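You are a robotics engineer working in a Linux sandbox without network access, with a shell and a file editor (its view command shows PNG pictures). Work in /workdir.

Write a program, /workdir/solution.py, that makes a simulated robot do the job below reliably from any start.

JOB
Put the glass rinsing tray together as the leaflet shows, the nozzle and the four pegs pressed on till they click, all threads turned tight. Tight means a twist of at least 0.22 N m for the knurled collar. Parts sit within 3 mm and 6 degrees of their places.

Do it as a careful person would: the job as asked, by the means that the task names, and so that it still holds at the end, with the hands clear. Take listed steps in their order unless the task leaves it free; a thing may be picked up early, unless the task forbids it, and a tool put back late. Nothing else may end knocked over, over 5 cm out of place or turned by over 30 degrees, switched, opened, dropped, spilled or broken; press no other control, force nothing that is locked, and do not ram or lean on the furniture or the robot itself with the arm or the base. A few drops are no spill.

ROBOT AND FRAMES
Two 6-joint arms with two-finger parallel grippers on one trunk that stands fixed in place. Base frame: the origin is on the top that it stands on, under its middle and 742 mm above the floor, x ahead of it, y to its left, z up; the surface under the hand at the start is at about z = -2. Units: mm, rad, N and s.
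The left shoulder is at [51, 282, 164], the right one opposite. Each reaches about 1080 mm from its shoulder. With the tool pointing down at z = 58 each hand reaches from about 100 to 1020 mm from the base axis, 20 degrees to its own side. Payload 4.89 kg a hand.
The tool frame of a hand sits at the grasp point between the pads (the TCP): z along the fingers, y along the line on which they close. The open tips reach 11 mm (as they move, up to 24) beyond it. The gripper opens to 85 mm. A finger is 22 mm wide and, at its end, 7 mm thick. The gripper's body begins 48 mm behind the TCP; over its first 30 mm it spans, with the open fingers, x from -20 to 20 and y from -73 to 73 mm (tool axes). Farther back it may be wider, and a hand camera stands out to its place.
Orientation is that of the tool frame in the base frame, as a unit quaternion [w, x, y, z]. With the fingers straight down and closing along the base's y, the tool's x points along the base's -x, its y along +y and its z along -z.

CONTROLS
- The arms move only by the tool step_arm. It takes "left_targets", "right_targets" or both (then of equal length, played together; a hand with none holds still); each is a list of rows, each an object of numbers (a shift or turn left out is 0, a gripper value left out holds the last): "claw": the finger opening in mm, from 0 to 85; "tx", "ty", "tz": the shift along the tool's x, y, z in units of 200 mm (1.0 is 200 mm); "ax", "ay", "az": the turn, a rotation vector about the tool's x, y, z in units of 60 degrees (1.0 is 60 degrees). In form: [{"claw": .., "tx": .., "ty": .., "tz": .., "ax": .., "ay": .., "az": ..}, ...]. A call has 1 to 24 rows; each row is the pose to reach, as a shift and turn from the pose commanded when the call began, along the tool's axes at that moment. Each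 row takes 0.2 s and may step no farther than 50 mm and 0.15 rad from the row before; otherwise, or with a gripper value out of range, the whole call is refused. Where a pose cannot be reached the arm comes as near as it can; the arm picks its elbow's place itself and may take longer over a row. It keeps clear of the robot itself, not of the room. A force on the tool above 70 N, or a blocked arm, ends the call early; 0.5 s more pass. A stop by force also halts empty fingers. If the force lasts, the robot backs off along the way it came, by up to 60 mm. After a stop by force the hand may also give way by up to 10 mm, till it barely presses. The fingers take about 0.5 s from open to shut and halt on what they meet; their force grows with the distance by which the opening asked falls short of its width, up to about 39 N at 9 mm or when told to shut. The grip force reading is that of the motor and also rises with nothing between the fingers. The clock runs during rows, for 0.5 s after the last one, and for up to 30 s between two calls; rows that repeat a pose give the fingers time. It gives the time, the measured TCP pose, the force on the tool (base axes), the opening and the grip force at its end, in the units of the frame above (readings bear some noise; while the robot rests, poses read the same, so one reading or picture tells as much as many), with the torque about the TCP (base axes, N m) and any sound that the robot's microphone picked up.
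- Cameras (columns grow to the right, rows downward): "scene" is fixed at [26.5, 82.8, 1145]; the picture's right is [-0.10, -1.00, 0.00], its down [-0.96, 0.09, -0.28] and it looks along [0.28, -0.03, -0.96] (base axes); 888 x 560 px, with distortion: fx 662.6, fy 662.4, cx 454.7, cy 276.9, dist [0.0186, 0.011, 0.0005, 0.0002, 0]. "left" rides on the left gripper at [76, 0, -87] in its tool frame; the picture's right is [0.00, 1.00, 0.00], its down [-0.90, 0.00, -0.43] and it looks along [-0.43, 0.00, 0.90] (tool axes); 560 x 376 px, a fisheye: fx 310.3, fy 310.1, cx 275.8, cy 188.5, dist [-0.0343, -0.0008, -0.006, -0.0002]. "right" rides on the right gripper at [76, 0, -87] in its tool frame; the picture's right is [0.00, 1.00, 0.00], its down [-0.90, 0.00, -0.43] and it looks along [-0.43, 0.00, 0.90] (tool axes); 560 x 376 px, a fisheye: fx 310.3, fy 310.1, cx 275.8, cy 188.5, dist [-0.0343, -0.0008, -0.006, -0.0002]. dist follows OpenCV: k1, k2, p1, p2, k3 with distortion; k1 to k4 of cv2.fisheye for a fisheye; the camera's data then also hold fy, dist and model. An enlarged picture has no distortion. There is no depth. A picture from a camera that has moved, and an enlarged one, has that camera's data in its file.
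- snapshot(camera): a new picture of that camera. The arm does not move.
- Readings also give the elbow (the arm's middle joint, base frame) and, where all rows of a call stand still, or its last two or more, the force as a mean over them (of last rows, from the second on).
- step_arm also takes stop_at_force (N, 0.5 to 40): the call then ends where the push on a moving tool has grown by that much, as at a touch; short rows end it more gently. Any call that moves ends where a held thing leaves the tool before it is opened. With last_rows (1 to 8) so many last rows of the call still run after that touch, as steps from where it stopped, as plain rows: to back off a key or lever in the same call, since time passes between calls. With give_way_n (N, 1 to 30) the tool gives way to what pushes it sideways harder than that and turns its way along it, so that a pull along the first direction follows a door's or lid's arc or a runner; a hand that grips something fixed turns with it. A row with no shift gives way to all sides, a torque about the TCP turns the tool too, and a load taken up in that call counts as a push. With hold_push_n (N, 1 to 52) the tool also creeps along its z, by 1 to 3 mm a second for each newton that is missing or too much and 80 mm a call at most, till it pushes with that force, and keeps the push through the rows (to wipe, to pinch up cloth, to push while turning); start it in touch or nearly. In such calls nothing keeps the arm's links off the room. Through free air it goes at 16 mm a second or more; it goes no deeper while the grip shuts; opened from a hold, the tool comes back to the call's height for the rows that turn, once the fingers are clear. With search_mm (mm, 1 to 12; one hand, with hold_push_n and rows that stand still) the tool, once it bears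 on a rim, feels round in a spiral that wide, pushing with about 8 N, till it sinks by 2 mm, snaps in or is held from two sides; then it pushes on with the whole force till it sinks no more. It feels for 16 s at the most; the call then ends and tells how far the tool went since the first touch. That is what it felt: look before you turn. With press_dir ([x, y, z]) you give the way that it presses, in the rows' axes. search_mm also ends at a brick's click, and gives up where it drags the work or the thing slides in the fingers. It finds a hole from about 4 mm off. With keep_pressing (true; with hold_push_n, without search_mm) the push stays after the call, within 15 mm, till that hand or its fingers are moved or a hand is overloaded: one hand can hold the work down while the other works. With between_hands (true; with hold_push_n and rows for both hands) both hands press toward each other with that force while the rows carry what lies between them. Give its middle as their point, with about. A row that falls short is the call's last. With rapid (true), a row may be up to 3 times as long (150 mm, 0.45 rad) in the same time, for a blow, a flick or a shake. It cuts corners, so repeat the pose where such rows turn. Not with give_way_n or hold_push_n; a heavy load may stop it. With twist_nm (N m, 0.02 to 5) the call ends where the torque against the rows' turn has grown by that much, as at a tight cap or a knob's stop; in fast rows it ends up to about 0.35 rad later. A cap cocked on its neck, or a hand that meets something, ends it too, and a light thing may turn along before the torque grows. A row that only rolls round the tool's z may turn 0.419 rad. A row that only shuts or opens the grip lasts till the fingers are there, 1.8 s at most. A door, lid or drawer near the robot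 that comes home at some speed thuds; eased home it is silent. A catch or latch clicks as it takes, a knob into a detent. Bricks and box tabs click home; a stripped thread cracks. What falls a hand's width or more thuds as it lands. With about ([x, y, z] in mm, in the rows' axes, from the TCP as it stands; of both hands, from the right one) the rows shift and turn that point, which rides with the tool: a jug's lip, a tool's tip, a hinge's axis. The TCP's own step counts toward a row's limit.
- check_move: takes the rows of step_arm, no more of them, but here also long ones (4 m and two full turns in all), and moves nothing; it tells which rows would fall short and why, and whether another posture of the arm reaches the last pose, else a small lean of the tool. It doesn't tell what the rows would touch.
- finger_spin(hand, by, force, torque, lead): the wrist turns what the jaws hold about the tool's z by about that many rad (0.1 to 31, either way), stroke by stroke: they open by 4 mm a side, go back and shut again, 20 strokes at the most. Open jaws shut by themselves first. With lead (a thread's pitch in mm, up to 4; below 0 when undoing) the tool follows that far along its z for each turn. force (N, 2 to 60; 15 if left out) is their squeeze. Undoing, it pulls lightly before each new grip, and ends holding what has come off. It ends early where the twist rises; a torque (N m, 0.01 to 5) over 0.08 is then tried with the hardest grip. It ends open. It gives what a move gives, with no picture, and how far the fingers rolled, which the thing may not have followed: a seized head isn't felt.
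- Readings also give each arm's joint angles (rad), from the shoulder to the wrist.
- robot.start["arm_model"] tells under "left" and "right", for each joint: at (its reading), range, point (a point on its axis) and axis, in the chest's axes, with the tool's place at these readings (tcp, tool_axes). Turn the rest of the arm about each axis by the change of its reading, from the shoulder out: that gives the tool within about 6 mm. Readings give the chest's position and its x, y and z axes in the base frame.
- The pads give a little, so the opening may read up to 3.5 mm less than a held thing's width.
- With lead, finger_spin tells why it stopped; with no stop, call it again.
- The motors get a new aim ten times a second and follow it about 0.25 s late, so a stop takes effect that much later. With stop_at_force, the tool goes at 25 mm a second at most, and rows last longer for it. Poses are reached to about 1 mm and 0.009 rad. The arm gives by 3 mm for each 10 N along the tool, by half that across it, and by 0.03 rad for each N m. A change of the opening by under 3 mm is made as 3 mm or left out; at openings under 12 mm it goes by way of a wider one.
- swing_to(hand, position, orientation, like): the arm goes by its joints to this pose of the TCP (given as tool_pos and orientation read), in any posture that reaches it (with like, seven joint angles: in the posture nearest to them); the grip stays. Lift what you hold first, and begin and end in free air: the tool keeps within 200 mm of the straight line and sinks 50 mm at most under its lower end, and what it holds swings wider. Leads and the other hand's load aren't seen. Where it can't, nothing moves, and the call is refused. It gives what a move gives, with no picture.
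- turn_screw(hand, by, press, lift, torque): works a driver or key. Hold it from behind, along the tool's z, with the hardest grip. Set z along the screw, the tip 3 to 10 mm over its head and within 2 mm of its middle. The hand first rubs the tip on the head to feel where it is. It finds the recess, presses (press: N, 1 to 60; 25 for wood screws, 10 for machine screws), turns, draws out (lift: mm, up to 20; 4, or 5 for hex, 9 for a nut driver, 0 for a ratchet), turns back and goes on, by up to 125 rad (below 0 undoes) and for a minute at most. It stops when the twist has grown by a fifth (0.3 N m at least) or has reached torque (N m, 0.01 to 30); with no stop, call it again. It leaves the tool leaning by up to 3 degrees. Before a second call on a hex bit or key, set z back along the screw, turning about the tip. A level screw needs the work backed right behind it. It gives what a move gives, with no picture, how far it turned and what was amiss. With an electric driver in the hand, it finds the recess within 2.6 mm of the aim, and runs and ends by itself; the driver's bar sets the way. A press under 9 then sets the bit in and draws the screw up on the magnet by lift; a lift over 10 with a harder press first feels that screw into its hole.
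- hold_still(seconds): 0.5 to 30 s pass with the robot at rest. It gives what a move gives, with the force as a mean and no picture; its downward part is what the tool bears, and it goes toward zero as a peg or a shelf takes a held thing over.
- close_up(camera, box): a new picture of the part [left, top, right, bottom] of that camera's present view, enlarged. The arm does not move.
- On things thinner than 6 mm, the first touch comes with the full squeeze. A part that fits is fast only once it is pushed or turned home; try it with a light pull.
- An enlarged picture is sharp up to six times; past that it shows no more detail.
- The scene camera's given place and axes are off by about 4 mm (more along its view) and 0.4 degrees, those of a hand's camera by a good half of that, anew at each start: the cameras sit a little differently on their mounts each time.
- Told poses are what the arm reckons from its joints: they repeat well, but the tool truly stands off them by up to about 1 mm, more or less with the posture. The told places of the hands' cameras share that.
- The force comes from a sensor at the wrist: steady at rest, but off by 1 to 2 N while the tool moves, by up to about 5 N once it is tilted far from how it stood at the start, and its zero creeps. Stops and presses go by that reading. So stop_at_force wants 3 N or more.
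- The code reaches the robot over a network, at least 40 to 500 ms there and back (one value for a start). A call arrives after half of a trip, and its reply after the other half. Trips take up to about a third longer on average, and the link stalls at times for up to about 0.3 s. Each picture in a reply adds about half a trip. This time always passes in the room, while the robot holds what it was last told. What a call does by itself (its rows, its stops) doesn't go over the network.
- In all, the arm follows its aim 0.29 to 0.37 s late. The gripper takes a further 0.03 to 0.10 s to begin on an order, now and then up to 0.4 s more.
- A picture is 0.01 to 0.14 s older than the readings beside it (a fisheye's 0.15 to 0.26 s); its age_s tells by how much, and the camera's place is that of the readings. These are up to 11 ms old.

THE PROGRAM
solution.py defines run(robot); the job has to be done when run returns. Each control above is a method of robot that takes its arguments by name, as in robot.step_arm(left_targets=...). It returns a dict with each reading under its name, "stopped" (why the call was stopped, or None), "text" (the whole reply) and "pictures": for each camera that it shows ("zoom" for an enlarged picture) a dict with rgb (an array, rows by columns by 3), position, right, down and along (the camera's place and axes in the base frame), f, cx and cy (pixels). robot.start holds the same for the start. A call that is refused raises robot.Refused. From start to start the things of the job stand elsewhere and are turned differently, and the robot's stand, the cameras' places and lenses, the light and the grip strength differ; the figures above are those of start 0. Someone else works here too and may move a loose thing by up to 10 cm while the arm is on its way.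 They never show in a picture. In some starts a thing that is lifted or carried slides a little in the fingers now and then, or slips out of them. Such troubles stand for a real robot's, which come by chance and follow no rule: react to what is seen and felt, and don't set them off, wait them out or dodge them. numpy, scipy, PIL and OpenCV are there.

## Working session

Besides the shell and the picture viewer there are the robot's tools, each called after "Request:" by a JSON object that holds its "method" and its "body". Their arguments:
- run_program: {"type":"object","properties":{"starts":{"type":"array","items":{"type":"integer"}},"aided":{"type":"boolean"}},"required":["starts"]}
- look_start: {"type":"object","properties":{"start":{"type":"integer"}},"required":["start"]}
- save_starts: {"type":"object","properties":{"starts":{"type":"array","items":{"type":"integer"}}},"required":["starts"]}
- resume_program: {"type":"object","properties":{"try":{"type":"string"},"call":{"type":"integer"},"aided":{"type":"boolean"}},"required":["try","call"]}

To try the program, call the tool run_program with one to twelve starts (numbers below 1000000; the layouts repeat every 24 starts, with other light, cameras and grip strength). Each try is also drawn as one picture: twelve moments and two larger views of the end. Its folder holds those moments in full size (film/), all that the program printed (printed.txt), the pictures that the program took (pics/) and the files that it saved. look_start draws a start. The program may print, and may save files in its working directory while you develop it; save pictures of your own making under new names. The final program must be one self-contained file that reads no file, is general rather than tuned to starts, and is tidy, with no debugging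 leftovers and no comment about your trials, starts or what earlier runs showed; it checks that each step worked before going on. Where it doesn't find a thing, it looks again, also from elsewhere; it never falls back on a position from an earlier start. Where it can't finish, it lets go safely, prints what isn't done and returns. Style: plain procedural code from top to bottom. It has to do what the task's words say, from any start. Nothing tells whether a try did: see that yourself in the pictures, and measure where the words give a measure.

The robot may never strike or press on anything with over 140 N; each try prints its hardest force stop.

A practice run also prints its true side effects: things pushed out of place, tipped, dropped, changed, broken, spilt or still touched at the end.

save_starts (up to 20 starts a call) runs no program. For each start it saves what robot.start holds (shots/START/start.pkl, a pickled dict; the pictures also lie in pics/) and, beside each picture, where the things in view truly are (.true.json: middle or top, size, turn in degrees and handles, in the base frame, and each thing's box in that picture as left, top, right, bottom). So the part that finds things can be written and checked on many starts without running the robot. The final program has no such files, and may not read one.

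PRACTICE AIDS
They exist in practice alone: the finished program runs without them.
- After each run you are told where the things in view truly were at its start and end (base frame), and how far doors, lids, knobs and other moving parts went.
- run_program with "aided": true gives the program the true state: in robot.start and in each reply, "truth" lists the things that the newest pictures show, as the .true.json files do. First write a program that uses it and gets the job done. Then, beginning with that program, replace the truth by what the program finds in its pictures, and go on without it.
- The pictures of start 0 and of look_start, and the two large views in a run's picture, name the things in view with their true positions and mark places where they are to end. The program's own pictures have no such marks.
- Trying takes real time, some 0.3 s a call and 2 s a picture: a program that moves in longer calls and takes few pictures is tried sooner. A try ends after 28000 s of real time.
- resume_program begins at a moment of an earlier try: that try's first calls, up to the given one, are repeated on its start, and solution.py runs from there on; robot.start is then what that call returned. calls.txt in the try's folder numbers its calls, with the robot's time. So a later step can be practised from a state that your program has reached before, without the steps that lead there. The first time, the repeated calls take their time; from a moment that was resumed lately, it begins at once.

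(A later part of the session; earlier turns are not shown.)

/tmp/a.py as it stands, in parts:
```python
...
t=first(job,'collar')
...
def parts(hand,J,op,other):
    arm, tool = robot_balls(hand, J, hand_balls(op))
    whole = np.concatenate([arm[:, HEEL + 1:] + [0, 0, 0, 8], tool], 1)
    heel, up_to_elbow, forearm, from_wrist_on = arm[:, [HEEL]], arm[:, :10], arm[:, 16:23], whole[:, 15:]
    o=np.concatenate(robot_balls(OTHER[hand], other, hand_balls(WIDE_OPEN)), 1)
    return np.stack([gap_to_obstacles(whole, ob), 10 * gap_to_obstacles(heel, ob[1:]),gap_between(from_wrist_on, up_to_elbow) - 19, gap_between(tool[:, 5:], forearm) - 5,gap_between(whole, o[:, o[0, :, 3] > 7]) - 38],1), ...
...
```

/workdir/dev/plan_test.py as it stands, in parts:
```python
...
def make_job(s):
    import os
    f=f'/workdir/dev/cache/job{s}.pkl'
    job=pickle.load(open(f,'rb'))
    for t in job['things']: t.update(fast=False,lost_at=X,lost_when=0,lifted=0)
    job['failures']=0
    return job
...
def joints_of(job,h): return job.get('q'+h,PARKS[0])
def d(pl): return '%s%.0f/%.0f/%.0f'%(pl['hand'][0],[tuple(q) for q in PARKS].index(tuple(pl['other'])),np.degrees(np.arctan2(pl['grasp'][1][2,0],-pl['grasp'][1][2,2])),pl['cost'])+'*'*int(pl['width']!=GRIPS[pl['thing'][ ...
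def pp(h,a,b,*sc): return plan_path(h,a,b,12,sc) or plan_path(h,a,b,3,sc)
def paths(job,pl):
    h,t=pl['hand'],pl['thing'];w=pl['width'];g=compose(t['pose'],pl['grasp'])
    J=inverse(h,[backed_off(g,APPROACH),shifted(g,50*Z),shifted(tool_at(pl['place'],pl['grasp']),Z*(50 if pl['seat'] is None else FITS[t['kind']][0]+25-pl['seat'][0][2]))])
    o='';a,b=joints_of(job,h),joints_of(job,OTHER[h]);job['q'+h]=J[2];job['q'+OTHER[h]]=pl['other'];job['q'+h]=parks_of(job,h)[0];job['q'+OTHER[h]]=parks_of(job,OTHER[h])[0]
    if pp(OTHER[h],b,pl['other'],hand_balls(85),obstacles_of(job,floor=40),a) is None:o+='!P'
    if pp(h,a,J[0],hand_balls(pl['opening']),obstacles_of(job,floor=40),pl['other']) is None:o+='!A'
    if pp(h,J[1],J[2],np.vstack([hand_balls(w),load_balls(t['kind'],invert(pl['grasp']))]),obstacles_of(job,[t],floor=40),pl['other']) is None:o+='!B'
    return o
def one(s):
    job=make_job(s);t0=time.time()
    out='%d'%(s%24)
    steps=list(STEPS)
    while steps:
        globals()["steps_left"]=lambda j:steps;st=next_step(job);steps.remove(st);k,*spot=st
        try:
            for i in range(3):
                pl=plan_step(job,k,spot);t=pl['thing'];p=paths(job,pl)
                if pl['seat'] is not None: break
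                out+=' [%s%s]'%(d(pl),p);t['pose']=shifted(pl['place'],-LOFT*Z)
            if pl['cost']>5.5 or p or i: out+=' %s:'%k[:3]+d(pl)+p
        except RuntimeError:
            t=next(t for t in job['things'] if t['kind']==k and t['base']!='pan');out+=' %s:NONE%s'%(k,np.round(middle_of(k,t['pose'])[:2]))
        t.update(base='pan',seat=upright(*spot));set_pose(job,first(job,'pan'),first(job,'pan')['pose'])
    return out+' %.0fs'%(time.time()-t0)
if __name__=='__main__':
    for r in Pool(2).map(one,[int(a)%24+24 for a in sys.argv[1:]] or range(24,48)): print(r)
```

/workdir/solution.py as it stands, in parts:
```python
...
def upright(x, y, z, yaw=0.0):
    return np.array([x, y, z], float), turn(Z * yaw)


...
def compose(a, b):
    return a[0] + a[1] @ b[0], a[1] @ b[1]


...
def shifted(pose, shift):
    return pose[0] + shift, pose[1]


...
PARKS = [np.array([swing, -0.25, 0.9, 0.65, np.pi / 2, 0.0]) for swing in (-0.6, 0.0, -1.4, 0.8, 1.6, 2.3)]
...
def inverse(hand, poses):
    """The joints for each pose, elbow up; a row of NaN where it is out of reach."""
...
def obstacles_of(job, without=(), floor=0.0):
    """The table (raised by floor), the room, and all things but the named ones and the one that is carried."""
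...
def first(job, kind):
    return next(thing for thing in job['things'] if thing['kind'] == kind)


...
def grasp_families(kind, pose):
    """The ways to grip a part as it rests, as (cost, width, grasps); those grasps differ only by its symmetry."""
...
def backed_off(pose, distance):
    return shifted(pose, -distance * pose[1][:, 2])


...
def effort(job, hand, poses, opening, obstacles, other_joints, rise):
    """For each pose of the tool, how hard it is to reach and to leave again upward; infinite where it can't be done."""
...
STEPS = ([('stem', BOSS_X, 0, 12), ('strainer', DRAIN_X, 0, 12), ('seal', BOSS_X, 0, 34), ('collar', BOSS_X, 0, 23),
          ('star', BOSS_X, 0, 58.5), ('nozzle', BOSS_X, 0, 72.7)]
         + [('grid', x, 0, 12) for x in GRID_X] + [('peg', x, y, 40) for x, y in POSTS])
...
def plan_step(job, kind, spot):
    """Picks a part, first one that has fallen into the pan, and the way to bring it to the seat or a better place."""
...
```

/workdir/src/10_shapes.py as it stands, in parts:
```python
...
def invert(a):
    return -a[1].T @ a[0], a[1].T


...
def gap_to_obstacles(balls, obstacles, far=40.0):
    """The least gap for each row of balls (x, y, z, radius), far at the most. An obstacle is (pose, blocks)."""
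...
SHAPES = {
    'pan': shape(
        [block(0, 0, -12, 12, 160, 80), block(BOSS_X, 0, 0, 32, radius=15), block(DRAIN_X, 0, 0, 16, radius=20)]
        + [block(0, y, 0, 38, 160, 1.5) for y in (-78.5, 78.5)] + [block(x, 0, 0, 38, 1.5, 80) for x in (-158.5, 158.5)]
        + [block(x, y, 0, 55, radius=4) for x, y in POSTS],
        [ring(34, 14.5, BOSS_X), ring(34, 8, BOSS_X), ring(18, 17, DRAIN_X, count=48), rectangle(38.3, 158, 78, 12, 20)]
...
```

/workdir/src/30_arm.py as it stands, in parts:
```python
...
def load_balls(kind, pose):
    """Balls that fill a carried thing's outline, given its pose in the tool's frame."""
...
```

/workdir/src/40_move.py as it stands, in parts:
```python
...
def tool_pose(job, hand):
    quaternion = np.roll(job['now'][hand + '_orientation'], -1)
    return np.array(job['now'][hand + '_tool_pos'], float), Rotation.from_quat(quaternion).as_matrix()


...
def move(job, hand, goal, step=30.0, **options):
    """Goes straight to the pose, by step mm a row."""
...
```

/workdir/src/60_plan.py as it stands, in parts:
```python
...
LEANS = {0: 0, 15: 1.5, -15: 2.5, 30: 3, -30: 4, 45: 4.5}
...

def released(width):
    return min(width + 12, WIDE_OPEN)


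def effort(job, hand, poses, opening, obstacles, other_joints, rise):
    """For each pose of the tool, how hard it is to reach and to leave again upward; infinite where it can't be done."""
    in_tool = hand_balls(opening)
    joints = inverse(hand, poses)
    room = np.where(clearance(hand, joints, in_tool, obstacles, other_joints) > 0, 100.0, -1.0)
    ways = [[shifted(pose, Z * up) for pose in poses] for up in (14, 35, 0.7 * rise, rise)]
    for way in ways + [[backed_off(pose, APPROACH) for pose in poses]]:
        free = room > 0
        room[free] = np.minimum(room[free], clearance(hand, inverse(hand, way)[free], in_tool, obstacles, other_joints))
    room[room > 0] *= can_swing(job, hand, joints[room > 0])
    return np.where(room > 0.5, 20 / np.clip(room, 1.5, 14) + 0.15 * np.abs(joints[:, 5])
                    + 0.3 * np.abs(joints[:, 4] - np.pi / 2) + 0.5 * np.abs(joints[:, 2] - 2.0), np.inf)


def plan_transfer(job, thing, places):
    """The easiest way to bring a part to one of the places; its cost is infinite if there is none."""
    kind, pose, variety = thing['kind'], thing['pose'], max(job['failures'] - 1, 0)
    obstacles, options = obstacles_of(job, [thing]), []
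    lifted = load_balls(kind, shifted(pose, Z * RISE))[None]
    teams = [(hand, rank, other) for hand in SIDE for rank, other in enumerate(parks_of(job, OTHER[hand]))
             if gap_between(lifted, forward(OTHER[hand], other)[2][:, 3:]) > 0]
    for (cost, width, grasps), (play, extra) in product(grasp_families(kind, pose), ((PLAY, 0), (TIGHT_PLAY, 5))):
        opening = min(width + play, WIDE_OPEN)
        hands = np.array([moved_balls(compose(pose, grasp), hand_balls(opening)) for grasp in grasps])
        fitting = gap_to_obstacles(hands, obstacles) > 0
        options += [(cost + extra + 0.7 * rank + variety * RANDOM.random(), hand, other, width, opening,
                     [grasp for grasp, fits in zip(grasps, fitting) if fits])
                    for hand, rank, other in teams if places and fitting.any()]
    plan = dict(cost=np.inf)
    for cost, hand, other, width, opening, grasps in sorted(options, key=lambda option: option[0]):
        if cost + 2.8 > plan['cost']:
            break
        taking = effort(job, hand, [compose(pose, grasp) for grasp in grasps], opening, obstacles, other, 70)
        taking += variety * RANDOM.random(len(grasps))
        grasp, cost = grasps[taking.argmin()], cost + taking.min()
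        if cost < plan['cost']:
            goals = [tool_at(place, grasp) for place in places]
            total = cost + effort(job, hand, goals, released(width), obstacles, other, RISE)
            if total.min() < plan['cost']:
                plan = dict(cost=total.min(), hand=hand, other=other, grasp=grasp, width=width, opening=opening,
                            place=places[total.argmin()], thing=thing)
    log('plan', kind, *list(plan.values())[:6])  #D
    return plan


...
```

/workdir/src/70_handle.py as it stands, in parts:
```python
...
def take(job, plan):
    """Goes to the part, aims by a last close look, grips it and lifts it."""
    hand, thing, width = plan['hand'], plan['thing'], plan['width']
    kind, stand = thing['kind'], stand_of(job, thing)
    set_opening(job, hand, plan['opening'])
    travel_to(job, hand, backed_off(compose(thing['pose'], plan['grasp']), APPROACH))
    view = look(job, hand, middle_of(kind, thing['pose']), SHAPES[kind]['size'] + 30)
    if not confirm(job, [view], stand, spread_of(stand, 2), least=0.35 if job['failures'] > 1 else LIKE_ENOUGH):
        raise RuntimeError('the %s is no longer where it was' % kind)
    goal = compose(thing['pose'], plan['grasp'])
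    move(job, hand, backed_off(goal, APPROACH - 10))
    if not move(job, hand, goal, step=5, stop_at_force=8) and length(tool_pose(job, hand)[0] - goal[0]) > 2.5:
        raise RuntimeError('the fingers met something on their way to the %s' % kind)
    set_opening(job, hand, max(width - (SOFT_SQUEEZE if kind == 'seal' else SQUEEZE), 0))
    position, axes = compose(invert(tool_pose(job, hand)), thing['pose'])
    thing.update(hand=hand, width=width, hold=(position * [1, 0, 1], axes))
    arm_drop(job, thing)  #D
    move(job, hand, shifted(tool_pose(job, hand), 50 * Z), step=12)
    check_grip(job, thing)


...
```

```bash
cd /workdir && cat >> /tmp/a.py <<'E'
print([(c,len(g)) for c,w,g in grasp_families('collar',t['pose'])])
for star in (0,1):
    if star: first(job,'star')['pose']=upright(390,-120,-2)
    ob=obstacles_of(job,[t])
    for cost,w,gs in grasp_families('collar',t['pose'])[-2:]:
        print(cost,effort(job,'right',[compose(t['pose'],g) for g in gs],w+7,ob,PARKS[0],70))
        for up in (0,14,35,49,70,-1):
            J=inverse('right',[shifted(compose(t['pose'],g),Z*up) if up>=0 else backed_off(compose(t['pose'],g),55) for g in gs]); ok=~np.isnan(J[:,0])
            if ok.any():
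                P,a,b=parts('right',J[ok],w+7,PARKS[0]);print(up,np.flatnonzero(ok),P.min(1),P.argmin(1))
    try:
        pl=plan_step(job,'collar',STEPS[3][1:]);print(d(pl),pl['seat'] is None)
    except RuntimeError as e: print(e)
E
python3 /tmp/a.py; sed -n '/^def first/,/^def mount_from_views/p' solution.py
```

```text
0 right none
1.5 right none
2.5 right none
3 right none
4 right none
4.5 right 9 [  9.3  400.     6.76  59.65 342.43] [-0.53 -0.08  2.62  1.82  1.93 -0.39] (np.int64(30), np.int64(1))
[(0, 24), (8, 24), (1.5, 24), (9.5, 24), (2.5, 24), (10.5, 24), (3, 24), (11, 24), (4, 24), (12, 24), (4.5, 24), (12.5, 24)]
4.5 [inf inf inf inf inf inf inf inf inf inf inf inf inf inf inf inf inf inf inf inf inf inf inf inf]
0 [ 0  1  2  3 19 20 21 22 23] [  6.76   0.32  -5.01 -13.23 -55.87 -31.98 -16.11  -4.5    5.4 ] [2 2 2 2 2 2 2 2 2]
14 [ 0  1  2  3 19 20 21 22 23] [  1.37  -5.39 -11.02 -15.22 -56.08 -32.13 -16.24  -4.76   2.08] [2 2 2 2 2 2 2 2 2]
35 [ 0  1  2  3  4 18 19 20 21 22 23] [ -3.82 -10.92 -16.87 -21.   -26.43 -72.72 -52.07 -33.92 -17.03 -10.25  -3.07] [2 2 2 2 2 2 2 2 2 2 2]
49 [ 0  1  2  3  4 17 18 19 20 21 22 23] [ -5.12 -12.31 -18.35 -22.55 -24.93 -84.37 -69.12 -59.72 -40.74 -23.14 -11.63  -4.36] [2 2 2 2 2 2 2 2 2 2 2 2]
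70 [ 0  1  2  3  4  5 16 17 18 19 20 21 22 23] [ -3.69 -10.78 -16.72 -20.84 -22.61 -26.08 -98.25 -78.52 -72.88 -71.68 -53.94 -33.91 -14.04  -2.94] [2 2 2 2 2 2 2 2 2 2 2 2 2 2]
-1 [ 0  1  2  3  4  5 16 17 18 19 20 21 22 23] [ 25.25  21.67  14.35   7.85  -2.6  -14.31 -82.23 -64.77 -39.04 -15.05   4.39  18.72  27.49  33.95] [0 0 0 2 2 2 2 2 2 2 2 2 2 0]
12.5 [inf inf inf inf inf inf inf inf inf inf inf inf inf inf inf inf inf inf inf inf inf inf inf inf]
0 [ 0  1  2  3 19 20 21 22 23] [  6.76   0.32  -5.01 -13.23 -55.87 -31.98 -16.11  -4.5    5.4 ] [2 2 2 2 2 2 2 2 2]
14 [ 0  1  2  3 19 20 21 22 23] [  1.37  -5.39 -11.02 -15.22 -56.08 -32.13 -16.24  -4.76   2.08] [2 2 2 2 2 2 2 2 2]
35 [ 0  1  2  3  4 18 19 20 21 22 23] [ -3.82 -10.92 -16.87 -21.   -26.43 -72.72 -52.07 -33.92 -17.03 -10.25  -3.07] [2 2 2 2 2 2 2 2 2 2 2]
49 [ 0  1  2  3  4 17 18 19 20 21 22 23] [ -5.12 -12.31 -18.35 -22.55 -24.93 -84.37 -69.12 -59.72 -40.74 -23.14 -11.63  -4.36] [2 2 2 2 2 2 2 2 2 2 2 2]
70 [ 0  1  2  3  4  5 16 17 18 19 20 21 22 23] [ -3.69 -10.78 -16.72 -20.84 -22.61 -26.08 -98.25 -78.52 -72.88 -71.68 -53.94 -33.91 -14.04  -2.94] [2 2 2 2 2 2 2 2 2 2 2 2 2 2]
-1 [ 0  1  2  3  4  5 16 17 18 19 20 21 22 23] [ 25.25  21.67  14.35   7.85  -2.6  -14.31 -82.23 -64.77 -39.04 -15.05   4.39  18.72  27.49  33.95] [0 0 0 2 2 2 2 2 2 2 2 2 2 0]
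no hand can bring the collar
4.5 [inf inf inf inf inf inf inf inf inf inf inf inf inf inf inf inf inf inf inf inf inf inf inf inf]
0 [ 0  1  2  3 19 20 21 22 23] [  6.76   0.32  -5.01 -13.23 -55.87 -31.98 -16.11  -4.5    5.4 ] [2 2 2 2 2 2 2 2 2]
14 [ 0  1  2  3 19 20 21 22 23] [  1.37  -5.39 -11.02 -15.22 -56.08 -32.13 -16.24  -4.76   2.08] [2 2 2 2 2 2 2 2 2]
35 [ 0  1  2  3  4 18 19 20 21 22 23] [ -3.82 -10.92 -16.87 -21.   -26.43 -72.72 -52.07 -33.92 -17.03 -10.25  -3.07] [2 2 2 2 2 2 2 2 2 2 2]
49 [ 0  1  2  3  4 17 18 19 20 21 22 23] [ -5.12 -12.31 -18.35 -22.55 -24.93 -84.37 -69.12 -59.72 -40.74 -23.14 -11.63  -4.36] [2 2 2 2 2 2 2 2 2 2 2 2]
70 [ 0  1  2  3  4  5 16 17 18 19 20 21 22 23] [ -3.69 -10.78 -16.72 -20.84 -22.61 -26.08 -98.25 -78.52 -72.88 -71.68 -53.94 -33.91 -14.04  -2.94] [2 2 2 2 2 2 2 2 2 2 2 2 2 2]
-1 [ 0  1  2  3  4  5 16 17 18 19 20 21 22 23] [ 25.25  21.67  14.35   7.85  -2.6  -14.31 -82.23 -64.77 -39.04 -15.05   4.39  18.72  27.49  33.95] [0 0 0 2 2 2 2 2 2 2 2 2 2 0]
12.5 [inf inf inf inf inf inf inf inf inf inf inf inf inf inf inf inf inf inf inf inf inf inf inf inf]
0 [ 0  1  2  3 19 20 21 22 23] [  6.76   0.32  -5.01 -13.23 -55.87 -31.98 -16.11  -4.5    5.4 ] [2 2 2 2 2 2 2 2 2]
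14 [ 0  1  2  3 19 20 21 22 23] [  1.37  -5.39 -11.02 -15.22 -56.08 -32.13 -16.24  -4.76   2.08] [2 2 2 2 2 2 2 2 2]
35 [ 0  1  2  3  4 18 19 20 21 22 23] [ -3.82 -10.92 -16.87 -21.   -26.43 -72.72 -52.07 -33.92 -17.03 -10.25  -3.07] [2 2 2 2 2 2 2 2 2 2 2]
49 [ 0  1  2  3  4 17 18 19 20 21 22 23] [ -5.12 -12.31 -18.35 -22.55 -24.93 -84.37 -69.12 -59.72 -40.74 -23.14 -11.63  -4.36] [2 2 2 2 2 2 2 2 2 2 2 2]
70 [ 0  1  2  3  4  5 16 17 18 19 20 21 22 23] [ -3.69 -10.78 -16.72 -20.84 -22.61 -26.08 -98.25 -78.52 -72.88 -71.68 -53.94 -33.91 -14.04  -2.94] [2 2 2 2 2 2 2 2 2 2 2 2 2 2]
-1 [ 0  1  2  3  4  5 16 17 18 19 20 21 22 23] [ 25.25  21.67  14.35   7.85  -2.6  -14.31 -82.23 -64.77 -39.04 -15.05   4.39  18.72  27.49  33.95] [0 0 0 2 2 2 2 2 2 2 2 2 2 0]
no hand can bring the collar
def first(job, kind):
    return next(thing for thing in job['things'] if thing['kind'] == kind)


def set_pose(job, thing, pose):
    """Notes where a thing is, and with it what stands in it."""
    thing['pose'] = pose
    for part in job['things']:
        if part['seat'] is not None and part['base'] == thing['kind']:
            part['pose'] = None if pose is None else compose(pose, part['seat'])


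def lose(job, thing, point):
    """Notes that a thing is no longer where it was thought to be, and where to look for it first."""
    thing.update(hand=None, base=None, seat=None, fast=False, lost_at=point, lost_when=job['now']['clock'])
    set_pose(job, thing, None)


def missing(job):
    """The things that have to be looked for, the one that was lost last first."""
    return sorted((thing for thing in job['things'] if thing['pose'] is None and thing['seat'] is None),
                  key=lambda thing: -thing['lost_when'])


def rides_on(part, thing):
    return part['fast'] and part['base'] == thing['kind']


def screens_of(job, thing):
    """All else that may hide this thing from a camera."""
    return [(compose(tool_pose(job, other['hand']), other['hold']) if other['hand'] else other['pose'],
             SHAPES[other['kind']]['blocks']) for other in job['things']
            if other is not thing and other['pose'] is not None and not rides_on(other, thing)]


def is_new(job, view, kind, pose, askew):
    """Whether a sighting is over the table, not merely a known thing of the same look, nor where another one is."""
    middle, eye = middle_of(kind, pose), view['pose'][0]
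    to_eye = np.c_[np.linspace(middle, eye, 30), np.zeros(30)][None]
    if (cv2.pointPolygonTest(job['table_corners'], middle[:2].tolist(), True) < -15
            or gap_to_obstacles(to_eye, job['room'] + CAMERA_POST) < -5):
        return False
    sight = np.c_[middle + np.outer(np.arange(-90, 91, 3), unit(eye - middle)), np.zeros(61)][:, None]
    for other in job['things']:
        if other['pose'] is not None:
            gaps = gap_to_obstacles(sight, [(other['pose'], SHAPES[other['kind']]['blocks'])])
            alike = other['kind'] == kind or COLOURS[other['kind']] == COLOURS[kind] != 'plain'
            if alike and gaps.min() < 3 or not askew and gaps[30] < 4:
                return False
    return True


def can_rest(job, kind, pose, others):
    """Whether the others bear a thing with this pose, and it is sunk neither into them nor into the table."""
    corners = np.pad(to_base(pose, SHAPES[kind]['corners']), ((0, 0), (0, 1)))
    gap = gap_to_obstacles(load_balls(kind, pose)[None], others)
    may_overlap = tilt_of(pose) < 25 or COLOURS[kind] != 'plain'
    sunk = gap_to_obstacles(corners[None], others + [level(job['table'])]) <= -5
    return gap < 10 and (gap > -5 or may_overlap) and not sunk


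def sightings(job, views, thing, fallen):
    """What may be the thing in these pictures of one place. A fallen part may rest in any way, also askew on others."""
    kind, others, found = thing['kind'], screens_of(job, thing), []
    for view, (tilt, height) in product(views, product(TILTS[kind], HEIGHTS) if fallen else [(TILTS[kind][0], 0)]):
        usual = (4, 2.4 / SHAPES[kind]['size']) if tilt % 180 else (2.5, 0)
        shift, spin = {'pan': (1.5, 0.02), 'grid': (1, 0.02), 'holder': (5, 0.12)}.get(kind, usual)
        askew, spreads = height > 0, [(shift, shift, job['table_spread'], 0, 0, spin)]
        if askew:
            spreads = [(3, 3, 4, 0.17, 0.17, 0.05 + spin), (1, 1, 2, 0.07, 0.07, 0.02)]
        for pose in guesses(job, view, kind, job['table'] + height, tilt):
            borne = not askew or gap_to_obstacles(load_balls(kind, pose)[None], others) < 10
            if borne and colour_share(job, views, kind, pose) > 0.1 and is_new(job, view, kind, pose, askew):
                pose, merit = likeness(job, views, kind, pose, spreads, others, least_colour=0.8 * askew)
                if not askew or can_rest(job, kind, pose, others):
                    merit -= 0.08 * askew + 0.08 * (tilt > 0 and COLOURS[kind] == 'plain')
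                    found.append(dict(merit=merit, view=view, kind=kind, pose=pose, askew=askew))
    return found


def adopt(job, found):
    """Gives each missing thing the best new sighting of its kind."""
    for seen in sorted((seen for seen in found if seen['merit'] > LIKE_ENOUGH), key=lambda seen: -seen['merit']):
        thing = next((thing for thing in missing(job) if thing['kind'] == seen['kind']), None)
        if thing and is_new(job, seen['view'], seen['kind'], seen['pose'], seen['askew']):
            set_pose(job, thing, seen['pose'])


def scan(job, views, fallen):
    """The sightings of all that is missing, picture by picture."""
    sought, found = {thing['kind']: thing for thing in missing(job)}, []
    for view in views:
        for kind, thing in sought.items():
            found += sightings(job, [view], thing, fallen and kind in GRIPS)
        view['layers'].clear()
    return found


def survey(job, variety):
    """Pictures the whole table with both hand cameras."""
    views = []
    for hand, side in SIDE.items():
        make_room(job, hand)
        for x, y in TILES:
            views += look_from_above(job, hand, np.array([x, side * y, job['table']]), 180, variety)
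    return views


def nearest_first(point):
    return sorted(SIDE, key=lambda hand: -SIDE[hand] * point[1])


def examine(job, thing, seen):
    """Looks closely, from three sides, at what may be a missing thing, to learn whether it is and how it rests."""
    kind, views = thing['kind'], [seen['view']]
    middle, size = middle_of(kind, seen['pose']), SHAPES[kind]['size']
    for hand in nearest_first(middle):
        make_room(job, hand)
        options = viewpoints(job, hand, middle, 210 + size, (0.15, 0.5))
        for distance in (270, 340, 420):
            if len(options) < 3:
                options += viewpoints(job, hand, middle, distance + size, SLANTS)
        if options:
            set_opening(job, hand, WIDE_OPEN)
            views = look_round(job, hand, middle, size + 50, 3, options)
            break
    found = [seen for seen in sightings(job, views, thing, kind in GRIPS)
             if length((middle_of(kind, seen['pose']) - middle)[:2]) < 50]
    adopt(job, found)


def note_stem_in_holder(job):
    """A stem that stands where the holder's hole is has fallen back into it."""
    stem, holder = first(job, 'stem'), first(job, 'holder')
    if tilt_of(stem['pose']) < 15 and length((stem['pose'][0] - holder['pose'][0])[:2]) < 6:
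        stem.update(base='holder', seat=IN_HOLDER)
        set_pose(job, holder, holder['pose'])


def search(job, sought):
    """Looks for a missing thing: from several sides round where it was lost, then all over the table."""
    point = np.r_[sought['lost_at'][:2], job['table']]
    near, far = nearest_first(point)
    for hand, variety in ((near, 0), (near, 6), (far, 0), (None, 3)):
        if hand:
            make_room(job, hand)
            set_opening(job, hand, WIDE_OPEN)
        views = look_from_above(job, hand, point, 190, variety) if hand else survey(job, variety)
        tried = []
        for seen in sorted(scan(job, views, True), key=lambda seen: -seen['merit']):
            middle = middle_of(seen['kind'], seen['pose'])
            thing = next((thing for thing in missing(job) if thing['kind'] == seen['kind']), None)
            untried = all(length((middle - other)[:2]) > 40 for other in tried)
            if thing and seen['merit'] > 0.3 and untried and len(tried) < 1 + len(views) ** 0.5:
                tried.append(middle)
                examine(job, thing, seen)
        if sought['pose'] is not None:
            return
    raise RuntimeError('the %s was not found' % sought['kind'])


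def find_missing(job):
    while missing(job):
        search(job, missing(job)[0])
    note_stem_in_holder(job)


def confirm(job, views, thing, *spreads, least=LIKE_ENOUGH):
    """Corrects a resting thing's pose by the pictures; tells whether it is there."""
    riders = [(part['kind'], part['seat']) for part in job['things'] if rides_on(part, thing)]
    pose, merit = likeness(job, views, thing['kind'], thing['pose'], spreads, screens_of(job, thing), riders, 0.85)
    if merit > least:
        set_pose(job, thing, pose)
    return merit > least


# ---------------------------------------------------------------- calibrating the hand cameras on the pan


def mount_from_views(views, pan_pose):
```

```bash
cd /workdir && cat > /tmp/b.py <<'E'
import glob,json,pickle,re,numpy as np,collections
D=collections.defaultdict(dict)
for s in range(24):
    for f in glob.glob(f'shots/{s}/pics/*.true.json'):
        for t in json.load(open(f))['things']:
            if t['name']=='rinser pan': D[s][s]=(t['centre'][0],t['centre'][1],t['yaw'])
for r in sorted(glob.glob('runs/*')):
    s=int(r.split('start')[1]);fs=sorted(glob.glob(r+'/job_*.pkl'),key=lambda f:int(re.findall(r'job_(\d+)',f)[0]))
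    if fs and s not in D[s%24]:
        try:
            j=pickle.load(open(fs[0],'rb'));p=j['things'][0]['pose'];D[s%24][s]=(p[0][0],p[0][1],np.degrees(np.arctan2(p[1][1,0],p[1][0,0])))
        except Exception as e: pass
for s in range(24,48):
    p=pickle.load(open(f'dev/cache/job{s}.pkl','rb'))['things'][0]['pose'];D[s%24][s]=(p[0][0],p[0][1],np.degrees(np.arctan2(p[1][1,0],p[1][0,0])))
for l in range(24):
    b=np.array(D[l][min(D[l])])
    print(l,' '.join('%d:(%d,%d,%d)'%(s,*np.round(np.array(v)-b)) for s,v in sorted(D[l].items())))
E
python3 /tmp/b.py
```

```text
0 0:(0,0,0) 24:(0,-2,0) 48:(0,0,0) 144:(0,1,0)
1 1:(0,0,0) 25:(1,-5,0) 49:(-1,0,0) 73:(0,0,0) 145:(0,0,0)
2 2:(0,0,0) 26:(-1,-2,0) 50:(0,2,0) 74:(0,0,0) 98:(0,0,0) 146:(0,0,0)
3 3:(0,0,0) 27:(1,-1,0) 51:(-11,-99,0) 147:(0,0,0)
4 4:(0,0,0) 28:(-2,-4,0) 148:(0,-1,0)
5 5:(0,0,0) 29:(0,-2,0) 53:(0,0,0) 77:(0,0,0) 101:(0,0,0) 149:(0,0,0)
6 6:(0,0,0) 30:(1,-3,-1) 54:(0,0,-1) 78:(-1,-1,-1) 150:(-1,0,0)
7 7:(0,0,0) 31:(3,-3,-1) 79:(0,1,-1) 151:(0,0,-1)
8 8:(0,0,0) 32:(1,-4,0) 80:(1,0,0) 152:(0,0,0)
9 9:(0,0,0) 33:(2,-1,0) 81:(0,0,0) 153:(0,2,0)
10 10:(0,0,0) 34:(-1,-2,0) 82:(0,-1,0)
11 11:(0,0,0) 35:(-4,-5,0) 83:(-1,0,0)
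12 12:(0,0,0) 36:(1,-4,0) 60:(0,0,0) 84:(0,1,0)
13 13:(0,0,0) 37:(0,-4,0) 61:(0,0,0) 85:(0,0,0) 109:(0,-1,0) 133:(0,-1,0)
14 14:(0,0,0) 38:(-1,1,0) 86:(0,0,0) 134:(0,0,0)
15 15:(0,0,0) 39:(1,-1,0) 63:(0,0,0) 87:(0,-1,0) 111:(0,0,0) 135:(0,-1,0)
16 16:(0,0,0) 40:(-3,-3,0) 88:(-1,0,0) 136:(-1,0,0)
17 17:(0,0,0) 41:(-1,0,0) 89:(-1,0,0) 137:(-1,-1,0)
18 18:(0,0,0) 42:(3,-2,0) 90:(1,-1,0) 114:(0,-1,0) 138:(0,0,0)
19 19:(0,0,0) 43:(-1,-2,1) 91:(0,0,0) 139:(0,0,0)
20 20:(0,0,0) 44:(1,-3,0) 68:(1,0,0) 92:(0,0,0) 116:(0,0,0) 140:(-1,0,0)
21 21:(0,0,0) 45:(-1,2,1) 69:(-1,0,0) 93:(0,0,0) 141:(-1,0,0)
22 22:(0,0,0) 46:(-1,-3,0) 94:(0,-1,0) 118:(0,-2,0) 142:(0,0,0)
23 23:(0,0,0) 47:(-1,-3,0) 71:(0,0,0) 95:(1,0,0) 143:(0,0,0)
```

```bash
cd /workdir && cat > dev/reach_map.py <<'E'
__name__='x'
exec(open('/workdir/dev/plan_test.py').read())
import sys
if len(sys.argv)>2: LEANS.update(eval(sys.argv[2]))
job=make_job(32)
for t in job['things']: t['pose']=None
ob=obstacles_of(job)
def best(kind,x,y):
    pose=upright(x,y,job['table'])
    if np.hypot(x-60,y+420)<75+SHAPES[kind]['radius']: return ' .'
    for cost,w,gs in sorted(FAM[kind],key=lambda f:f[0]):
        if cost>=8 and False: continue
        e=effort(job,'right',[compose(pose,g) for g in gs],w+7,ob,PARKS[0],70)
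        if np.isfinite(e.min()): return '%2d'%cost
    for cost,w,gs in sorted(FAM[kind],key=lambda f:f[0]):
        for o in PARKS:
            e=effort(job,'left',[compose(pose,g) for g in gs],w+7,ob,o,70)
            if np.isfinite(e.min()): return ' L'
    return ' #'
FAM={k:[f for f in grasp_families(k,upright(0,0,0))][::2] for k in sys.argv[1].split(',')}
for k in FAM:
    print(k,[f[0] for f in FAM[k]])
    for x in range(280,19,-20): print('%4d'%x,' '.join(best(k,x,y) for y in range(-200,-641,-20)))
E
time python3 dev/reach_map.py collar > /tmp/m1 & time python3 dev/reach_map.py collar "{58:6,68:7,-45:6,-58:7}" > /tmp/m2; wait; cat /tmp/m1 /tmp/m2
```

```text
collar [0, 1.5, 2.5, 3, 4, 4.5]
 280  0  0  0  0  1  1  1  1  1  1  1  1  1  1  1  1  1  1  1  0  0  0  0
 260  0  0  0  1  1  1  1  1  1  1  1  1  1  1  1  1  1  1  1  1  0  0  0
 240  0  0  1  1  1  1  1  1  2  3  3  3  3  3  1  1  1  1  1  1  1  0  0
 220  0  1  1  1  1  1  2  3  3  3  3  3  3  3  3  3  1  1  1  1  1  1  0
 200  1  1  1  1  1  3  3  3  3  3  3  3  3  3  3  3  3  3  1  1  1  1  1
 180  1  1  1  1  3  3  3  3  4  4  #  4  #  4  4  3  3  3  3  1  1  1  1
 160  1  1  1  1  3  3  3  4  #  #  #  #  #  #  #  4  3  3  3  2  1  1  1
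 140  1  1  1  3  3  3  4  #  #  .  .  .  .  .  #  #  4  3  3  3  1  1  1
 120  1  1  1  3  3  4  #  #  .  .  .  .  .  .  .  #  #  4  3  3  2  1  1
 100  1  1  3  3  3  4  #  .  .  .  .  .  .  .  .  .  #  4  3  3  3  1  1
  80  1  1  3  3  3  #  #  .  .  .  .  .  .  .  .  .  #  #  3  3  3  1  1
  60  1  1  3  3  3  4  #  .  .  .  .  .  .  .  .  .  #  4  3  3  3  1  1
  40  1  1  3  3  3  #  #  .  .  .  .  .  .  .  .  .  #  #  3  3  3  1  1
  20  1  1  3  3  3  4  #  .  .  .  .  .  .  .  .  .  #  4  3  3  3  1  1
collar [0, 1.5, 2.5, 3, 4, 4.5, 6, 7, 6, 7]
 280  0  0  0  0  1  1  1  1  1  1  1  1  1  1  1  1  1  1  1  0  0  0  0
 260  0  0  0  1  1  1  1  1  1  1  1  1  1  1  1  1  1  1  1  1  0  0  0
 240  0  0  1  1  1  1  1  1  2  3  3  3  3  3  1  1  1  1  1  1  1  0  0
 220  0  1  1  1  1  1  2  3  3  3  3  3  3  3  3  3  1  1  1  1  1  1  0
 200  1  1  1  1  1  3  3  3  3  3  3  3  3  3  3  3  3  3  1  1  1  1  1
 180  1  1  1  1  3  3  3  3  4  4  6  4  6  4  4  3  3  3  3  1  1  1  1
 160  1  1  1  1  3  3  3  4  7  #  #  #  #  #  7  4  3  3  3  2  1  1  1
 140  1  1  1  3  3  3  4  #  #  .  .  .  .  .  #  #  4  3  3  3  1  1  1
 120  1  1  1  3  3  4  7  #  .  .  .  .  .  .  .  #  7  4  3  3  2  1  1
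 100  1  1  3  3  3  4  #  .  .  .  .  .  .  .  .  .  #  4  3  3  3  1  1
  80  1  1  3  3  3  6  #  .  .  .  .  .  .  .  .  .  #  6  3  3  3  1  1
  60  1  1  3  3  3  4  #  .  .  .  .  .  .  .  .  .  #  4  3  3  3  1  1
  40  1  1  3  3  3  #  #  .  .  .  .  .  .  .  .  .  #  6  3  3  3  1  1
  20  1  1  3  3  3  4  #  .  .  .  .  .  .  .  .  .  #  4  3  3  3  1  1
real	0m11.335s
user	0m10.093s
sys	0m0.420s

real	0m11.793s
user	0m20.897s
sys	0m0.825s
```

```bash
cd /workdir && sed 's/^job=make_job(32)/_src=open("\/workdir\/src\/60_plan.py").read();exec(_src[_src.index("def effort"):_src.index("def plan_transfer")].replace("shifted(pose, Z * up)","backed_off(pose, up)"))\njob=make_job(32)/' dev/reach_map.py > /tmp/rm2.py; (python3 /tmp/rm2.py collar,seal,nozzle,strainer,star "{58:6,68:7,-45:6,-58:7}" | awk '/^[a-z]/||$1<=200&&$1>=100' > /tmp/m1) & python3 dev/reach_map.py collar,seal,nozzle,strainer,star "{58:6,68:7,-45:6,-58:7}" | awk '/^[a-z]/||$1<=200&&$1>=100' > /tmp/m2; wait; paste /tmp/m2 /tmp/m1
```

```text
collar [0, 1.5, 2.5, 3, 4, 4.5, 6, 7, 6, 7]	collar [0, 1.5, 2.5, 3, 4, 4.5, 6, 7, 6, 7]
 200  1  1  1  1  1  3  3  3  3  3  3  3  3  3  3  3  3  3  1  1  1  1  1	 200  1  1  1  1  1  3  3  3  3  3  3  3  3  3  3  3  3  3  1  1  1  1  1
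 180  1  1  1  1  3  3  3  3  4  4  6  4  6  4  4  3  3  3  3  1  1  1  1	 180  1  1  1  1  3  3  3  3  3  4  4  4  4  4  4  3  3  3  3  1  1  1  1
 160  1  1  1  1  3  3  3  4  7  #  #  #  #  #  7  4  3  3  3  2  1  1  1	 160  1  1  1  1  3  3  3  4  4  7  #  #  #  7  4  4  3  3  3  1  1  1  1
 140  1  1  1  3  3  3  4  #  #  .  .  .  .  .  #  #  4  3  3  3  1  1  1	 140  1  1  1  3  3  3  4  4  #  .  .  .  .  .  #  4  4  3  3  3  1  1  1
 120  1  1  1  3  3  4  7  #  .  .  .  .  .  .  .  #  7  4  3  3  2  1  1	 120  1  1  1  3  3  4  4  #  .  .  .  .  .  .  .  #  4  3  3  3  1  1  1
 100  1  1  3  3  3  4  #  .  .  .  .  .  .  .  .  .  #  4  3  3  3  1  1	 100  1  1  3  3  3  4  7  .  .  .  .  .  .  .  .  .  7  4  3  3  3  1  1
seal [0, 1.5, 2.5, 3, 4.5, 14, 15, 7]	seal [0, 1.5, 2.5, 3, 4.5, 14, 15, 7]
 200  1  1  1  1  1  3  3  3  3  3  3  3  3  3  3  3  3  3  1  1  1  1  1	 200  1  1  1  1  1  3  3  3  3  3  3  3  3  3  3  3  3  3  1  1  1  1  1
 180  1  1  1  1  3  3  3  3  4  4 14 14 14  4  4  3  3  3  3  1  1  1  1	 180  1  1  1  1  3  3  3  3  3  4  4  4  4  4  4  3  3  3  3  1  1  1  1
 160  1  1  1  3  3  3  3  4  #  #  #  #  #  #  #  4  3  3  3  3  1  1  1	 160  1  1  1  3  3  3  3  4  4 14  #  #  #  4  4  4  3  3  3  3  1  1  1
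 140  1  1  1  3  3  3  4  #  #  #  .  .  .  #  #  #  4  3  3  3  1  1  1	 140  1  1  1  3  3  3  4  4  #  #  .  .  .  #  #  4  4  3  3  3  1  1  1
 120  1  1  3  3  3  4  #  #  .  .  .  .  .  .  .  #  #  4  3  3  3  1  1	 120  1  1  3  3  3  4  4  #  .  .  .  .  .  .  .  #  4  3  3  3  3  1  1
 100  1  1  3  3  3  4  #  #  .  .  .  .  .  .  .  #  #  4  3  3  3  1  1	 100  1  1  3  3  3  4  4  #  .  .  .  .  .  .  .  # 14  4  3  3  3  1  1
nozzle [0, 1.5, 2.5, 3, 4, 4.5, 6, 7, 6, 7]	nozzle [0, 1.5, 2.5, 3, 4, 4.5, 6, 7, 6, 7]
 200  1  1  1  1  1  3  3  3  3  3  3  3  3  3  3  3  3  3  1  1  1  1  1	 200  1  1  1  1  1  3  3  3  3  3  3  3  3  3  3  3  3  3  1  1  1  1  1
 180  1  1  1  1  3  3  3  3  3  4  6  6  6  4  4  3  3  3  3  1  1  1  1	 180  1  1  1  1  3  3  3  3  3  4  4  4  4  4  4  3  3  3  3  1  1  1  1
 160  1  1  1  2  3  3  3  4  #  #  #  #  #  #  #  4  3  3  3  2  1  1  1	 160  1  1  1  2  3  3  3  4  4  6  #  #  #  6  4  4  3  3  3  1  1  1  1
 140  1  1  1  3  3  3  4  #  #  #  .  .  .  #  #  #  4  3  3  3  1  1  1	 140  1  1  1  3  3  3  4  4  #  #  .  .  .  #  #  4  4  3  3  3  1  1  1
 120  1  1  1  3  3  4  #  #  #  .  .  .  .  .  #  #  #  3  3  3  2  1  1	 120  1  1  1  3  3  4  4  #  #  .  .  .  .  .  #  #  4  3  3  3  1  1  1
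 100  1  1  3  3  3  4  #  #  .  .  .  .  .  .  .  #  #  4  3  3  3  1  1	 100  1  1  3  3  3  4  6  #  .  .  .  .  .  .  .  #  6  4  3  3  3  1  1
strainer [0, 1.5, 2.5, 3, 4.5, 7, 7, 13, 14.5, 15.5, 16, 17, 17.5, 19, 20, 19, 20]	strainer [0, 1.5, 2.5, 3, 4.5, 7, 7, 13, 14.5, 15.5, 16, 17, 17.5, 19, 20, 19, 20]
 200  0  1  1  1  1  2  3  3  3  3  3  3  3  3  3  3  3  2  1  1  1  1  0	 200  0  1  1  1  1  1  3  3  3  3  3  3  3  3  3  3  3  2  1  1  1  1  0
 180  1  1  1  1  2  3  3  3  3  4  7  7  7  4  3  3  3  3  2  1  1  1  1	 180  1  1  1  1  2  3  3  3  3  4  4  4  4  4  3  3  3  3  1  1  1  1  1
 160  1  1  1  1  3  3  3  4  #  #  #  #  #  #  #  4  3  3  3  1  1  1  1	 160  1  1  1  1  3  3  3  4  4 17  #  #  # 17  4  4  3  3  3  1  1  1  1
 140  1  1  1  3  3  3  4  #  #  .  .  .  .  .  #  #  4  3  3  3  1  1  1	 140  1  1  1  3  3  3  4  4  #  .  .  .  .  .  #  4  4  3  3  3  1  1  1
 120  1  1  1  3  3  3  #  #  .  .  .  .  .  .  .  #  #  3  3  3  1  1  1	 120  1  1  1  3  3  3  4  #  .  .  .  .  .  .  .  #  4  3  3  3  1  1  1
 100  1  1  2  3  3  4  #  .  .  .  .  .  .  .  .  .  #  4  3  3  2  1  1	 100  1  1  2  3  3  4 17  .  .  .  .  .  .  .  .  . 17  4  3  3  2  1  1
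star [0, 1.5, 2.5, 3, 4.5, 7, 6]	star [0, 1.5, 2.5, 3, 4.5, 7, 6]
 200  1  1  1  1  1  3  3  3  3  3  3  3  3  3  3  3  3  3  1  1  1  1  1	 200  1  1  1  1  1  3  3  3  3  3  3  3  3  3  3  3  3  3  1  1  1  1  1
 180  1  1  1  1  3  3  3  3  4  4  .  .  .  4  4  3  3  3  3  1  1  1  1	 180  1  1  1  1  3  3  3  3  4  4  .  .  .  4  3  3  3  3  3  1  1  1  1
 160  1  1  1  2  3  3  3  4  .  .  .  .  .  .  .  4  3  3  3  2  1  1  1	 160  1  1  1  1  3  3  3  4  .  .  .  .  .  .  .  4  3  3  3  2  1  1  1
 140  1  1  1  3  3  3  4  .  .  .  .  .  .  .  .  .  4  3  3  3  1  1  1	 140  1  1  1  3  3  3  4  .  .  .  .  .  .  .  .  .  4  3  3  3  1  1  1
 120  1  1  1  3  3  4  .  .  .  .  .  .  .  .  .  .  .  4  3  3  1  1  1	 120  1  1  1  3  3  3  .  .  .  .  .  .  .  .  .  .  .  4  3  3  1  1  1
 100  1  1  3  3  3  4  .  .  .  .  .  .  .  .  .  .  .  4  3  3  3  1  1	 100  1  1  3  3  3  4  .  .  .  .  .  .  .  .  .  .  .  4  3  3  3  1  1
```

```bash
cd /workdir && ls runs/033_start176/pics | tail -12; ls runs/033_start176/pics | wc -l; cat dev/mont.py | head -20
```

```text
459_zoom.json
459_zoom.png
463_zoom.json
463_zoom.png
468_zoom.json
468_zoom.png
473_zoom.json
473_zoom.png
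477_zoom.json
477_zoom.png
480_zoom.json
480_zoom.png
206
import cv2,sys,numpy as np
out=sys.argv[1]; cols=int(sys.argv[2]); sc=float(sys.argv[3]); fs=sys.argv[4:]
ims=[cv2.imread(f) for f in fs]
ims=[cv2.resize(i,None,fx=sc,fy=sc,interpolation=cv2.INTER_AREA if sc<1 else cv2.INTER_CUBIC) for i in ims]
h=max(i.shape[0] for i in ims); w=max(i.shape[1] for i in ims)
rows=(len(ims)+cols-1)//cols
M=np.zeros((rows*h,cols*w,3),np.uint8)
for k,i in enumerate(ims):
    r,c=divmod(k,cols); M[r*h:r*h+i.shape[0],c*w:c*w+i.shape[1]]=i
    cv2.putText(M,fs[k][-24:],(c*w+3,r*h+12),0,0.4,(0,255,255),1)
cv2.imwrite(out,M)
```

```bash
cd /workdir && python3 - <<'E'
def sub(f,a,b):
    t=open(f).read(); assert t.count(a)==1,(f,a,t.count(a)); open(f,'w').write(t.replace(a,b))
f='src/60_plan.py'
sub(f,'''def released(width):''','''def raised(pose, distance):
    return shifted(pose, distance * Z)


def released(width):''')
sub(f,'''def effort(job, hand, poses, opening, obstacles, other_joints, rise):
    """For each pose of the tool, how hard it is to reach and to leave again upward; infinite where it can't be done."""''',
'''def effort(job, hand, poses, opening, obstacles, other_joints, rise, leave=raised):
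    """For each pose of the tool, how hard it is to reach and to leave again; infinite where it can't be done."""''')
sub(f,"ways = [[shifted(pose, Z * up) for pose in poses] for up in (14, 35, 0.7 * rise, rise)]","ways = [[leave(pose, distance) for pose in poses] for distance in (14, 35, 0.7 * rise, rise)]")
sub(f,'''def plan_transfer(job, thing, places):
    """The easiest way to bring a part to one of the places; its cost is infinite if there is none."""
''','''def can_draw_back(thing, grasp, obstacles):
    """Whether a part meets nothing when it is drawn back along the fingers."""
    poses = [compose(backed_off(compose(thing['pose'], grasp), distance), invert(grasp)) for distance in (10, 30, 50)]
    return gap_to_obstacles(np.array([load_balls(thing['kind'], pose) for pose in poses]), obstacles).min() > 0


def plan_transfer(job, thing, places, leave=raised):
    """The easiest way to bring a part to one of the places; its cost is infinite if there is none.

    A part that can't be lifted straight up, as close by an arm's foot, is drawn back along the fingers.
    """
''')
sub(f,'''        fitting = gap_to_obstacles(hands, obstacles) > 0
''','''        fitting = gap_to_obstacles(hands, obstacles) > 0
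        if leave is backed_off:
            fitting &= [can_draw_back(thing, grasp, obstacles) for grasp in grasps]
''')
sub(f,"opening, obstacles, other, 70)","opening, obstacles, other, 70, leave)")
sub(f,'''                            place=places[total.argmin()], thing=thing)
''','''                            place=places[total.argmin()], thing=thing, leave=leave)
    if places and np.isinf(plan['cost']) and leave is raised:
        return plan_transfer(job, thing, places, backed_off)
''')
sub('src/70_handle.py',"    move(job, hand, shifted(tool_pose(job, hand), 50 * Z), step=12)\n    check_grip","    move(job, hand, plan['leave'](tool_pose(job, hand), 50), step=12)\n    check_grip")
f='dev/plan_test.py'
sub(f,"shifted(g,50*Z)","pl['leave'](g,50)")
sub(f,"+'*'*int(","+'<'*(pl['leave'] is backed_off)+'*'*int(")
sub(f,"""    job=make_job(s);t0=time.time()
    out='%d'%(s%24)""","""    s,dy=s;job=make_job(s);t0=time.time();dd=np.array([dy/10,dy,0.])
    for t in job['things']: t['pose']=shifted(t['pose'],dd)
    job['room']=[(shifted(p,dd),b) for p,b in job['room']];job['table_corners']=(job['table_corners']+dd[:2]).astype(np.float32)
    feet=np.array([[[60,420,10,80]],[[60,-420,10,80]],[[0,0,10,66]]],float)
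    gp=min((gap_to_obstacles(feet,[(t['pose'],SHAPES[t['kind']]['blocks'])],200).min(),t['kind']) for t in job['things'])
    out='%d %+d (gap %d %s)'%(s%24,dy,*gp)
    if gp[0]<0: return out+' impossible'""")
sub(f,"for r in Pool(2).map(one,[int(a)%24+24 for a in sys.argv[1:]] or range(24,48)): print(r)","for r in Pool(2).imap(one,list(product([int(a)%24+24 for a in sys.argv[2:]] or range(24,48),eval(sys.argv[1])))): print(r,flush=True)")
E
time timeout 560 python3 dev/plan_test.py "(101,-101)"
```

```text
0 +101 (gap 49 pan) col:l1/15/6 noz:l0/30/7 peg:l0/-50/6 9s
0 -101 (gap 35 star) sta:r0/30/7 noz:r3/0/6 8s
1 +101 (gap 20 pan) [l3/-66/8] peg:l0/-42/4 10s
1 -101 (gap -15 peg) impossible
2 +101 (gap -20 seal) impossible
2 -101 (gap 19 star) sta:r0/30/7 [r0/-66/6] peg:r0/-42/3 [r0/94/8] peg:r0/-42/4 13s
3 +101 (gap 95 peg) [l1/66/7] peg:r0/-42/4 10s
3 -101 (gap 25 collar) col:r0/45/9 [r0/94/7] peg:l0/-42/3 [l3/-94/9] peg:r0/-42/4 60s
4 +101 (gap 60 grid) peg:l3/-42/6 [r0/-66/6] peg:r0/-42/3 [r0/-94/7] peg:r0/-42/4 27s
4 -101 (gap -31 star) impossible
5 +101 (gap 80 pan) 6s
5 -101 (gap 27 pan) [l0/0/3] [l0/0/3] [l0/0/3] gri:l0/0/3 [r0/0/15*] peg:r0/-42/4 31s
6 +101 (gap -10 star) impossible
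6 -101 (gap 3 seal) seal:NONE[ 157. -426.] sta:r0/30/7 peg:r0/66/6 peg:l4/-42/7 [r0/94/8] peg:r0/-42/4 52s
7 +101 (gap 46 grid) peg:r0/-66/6 [r0/94/8] peg:r0/-42/4 [r0/-80/8] peg:l0/-42/4 71s
7 -101 (gap -47 peg) impossible
8 +101 (gap 17 collar) col:r0/45/8< peg:r0/66/6 [l1/-94/9] peg:r0/-42/4 32s
8 -101 (gap 41 peg) sta:r0/30/6 [r0/94/7] peg:l0/-42/4 [l1/94/8] peg:r0/-42/4 peg:NONE[ 166. -303.] 66s
9 +101 (gap -15 grid) impossible
9 -101 (gap -25 seal) impossible
10 +101 (gap 83 pan) peg:r0/-50/6 7s
10 -101 (gap 9 pan) sea:r0/45/8 gri:r0/30/7 8s
11 +101 (gap 64 pan) gri:l0/30/6 [r0/-94/7] peg:r0/-42/4 81s
11 -101 (gap 10 seal) seal:NONE[ 114. -332.] [r0/-94/7] peg:r0/-42/4 55s
12 +101 (gap 39 grid) [l0/15/11*] gri:l0/0/4 peg:l1/56/6 8s
12 -101 (gap -46 star) impossible
13 +101 (gap -22 pan) impossible
13 -101 (gap -65 pan) impossible
14 +101 (gap 13 star) sta:r0/45/8 peg:l0/-66/7 [r0/-66/6] peg:r0/-42/3 [r0/94/8] peg:r0/-42/4 19s
14 -101 (gap 78 pan) peg:r0/-66/7 [l1/-66/7] peg:l0/-42/4 [r0/94/7] peg:l0/-42/4 34s
15 +101 (gap 6 strainer) strainer:NONE[161. 428.] [l0/0/3] [l0/0/3] [l0/0/3] gri:l0/0/3 [l0/0/3] [l0/0/3] [l0/0/3] gri:l0/0/3 [r0/66/6] peg:r2/-50/6 [r0/-66/6] [r0/-42/3] [r0/-42/3] peg:r0/-42/3 [r0/94/8] [r0/-42/3] [r0/-42/3] peg:r0/-42/3 217s
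15 -101 (gap -42 pan) impossible
16 +101 (gap 61 pan) noz:l0/30/7 [l4/-42/7] peg:r0/-42/3 12s
16 -101 (gap 4 pan) collar:NONE[  78. -314.] peg:l1/66/7 [r0/94/8] peg:r0/-42/4 52s
17 +101 (gap 11 collar) col:r0/-15/8 peg:l1/66/7 peg:r0/-66/6 6s
17 -101 (gap 33 pan) col:r0/30/7 peg:r0/66/7 [r0/0/15*] peg:l0/-42/3 21s
18 +101 (gap 79 star) peg:r1/-42/7 12s
18 -101 (gap 46 grid) sta:l3/0/6 [r0/-50/5] peg:r0/-42/4 [l1/-110/10] peg:r0/-42/4 53s
19 +101 (gap 4 grid) gri:l0/30/7 [r0/-42/8*] peg:r0/-42/3 [r0/110/9] peg:r0/-42/4 45s
19 -101 (gap 3 star) sta:r0/45/8 [l1/66/7] peg:r0/-42/4 9s
20 +101 (gap -15 grid) impossible
20 -101 (gap -48 peg) impossible
21 +101 (gap 24 grid) [l0/30/12*] gri:l0/0/4 peg:l3/-42/6 [r0/-66/6] peg:r1/-42/5 11s
21 -101 (gap -10 star) impossible
22 +101 (gap 13 grid) gri:r3/0/6 peg:r0/66/7 peg:l0/-66/7 7s
real	9m20.008s
user	0m0.546s
sys	0m0.063s
```

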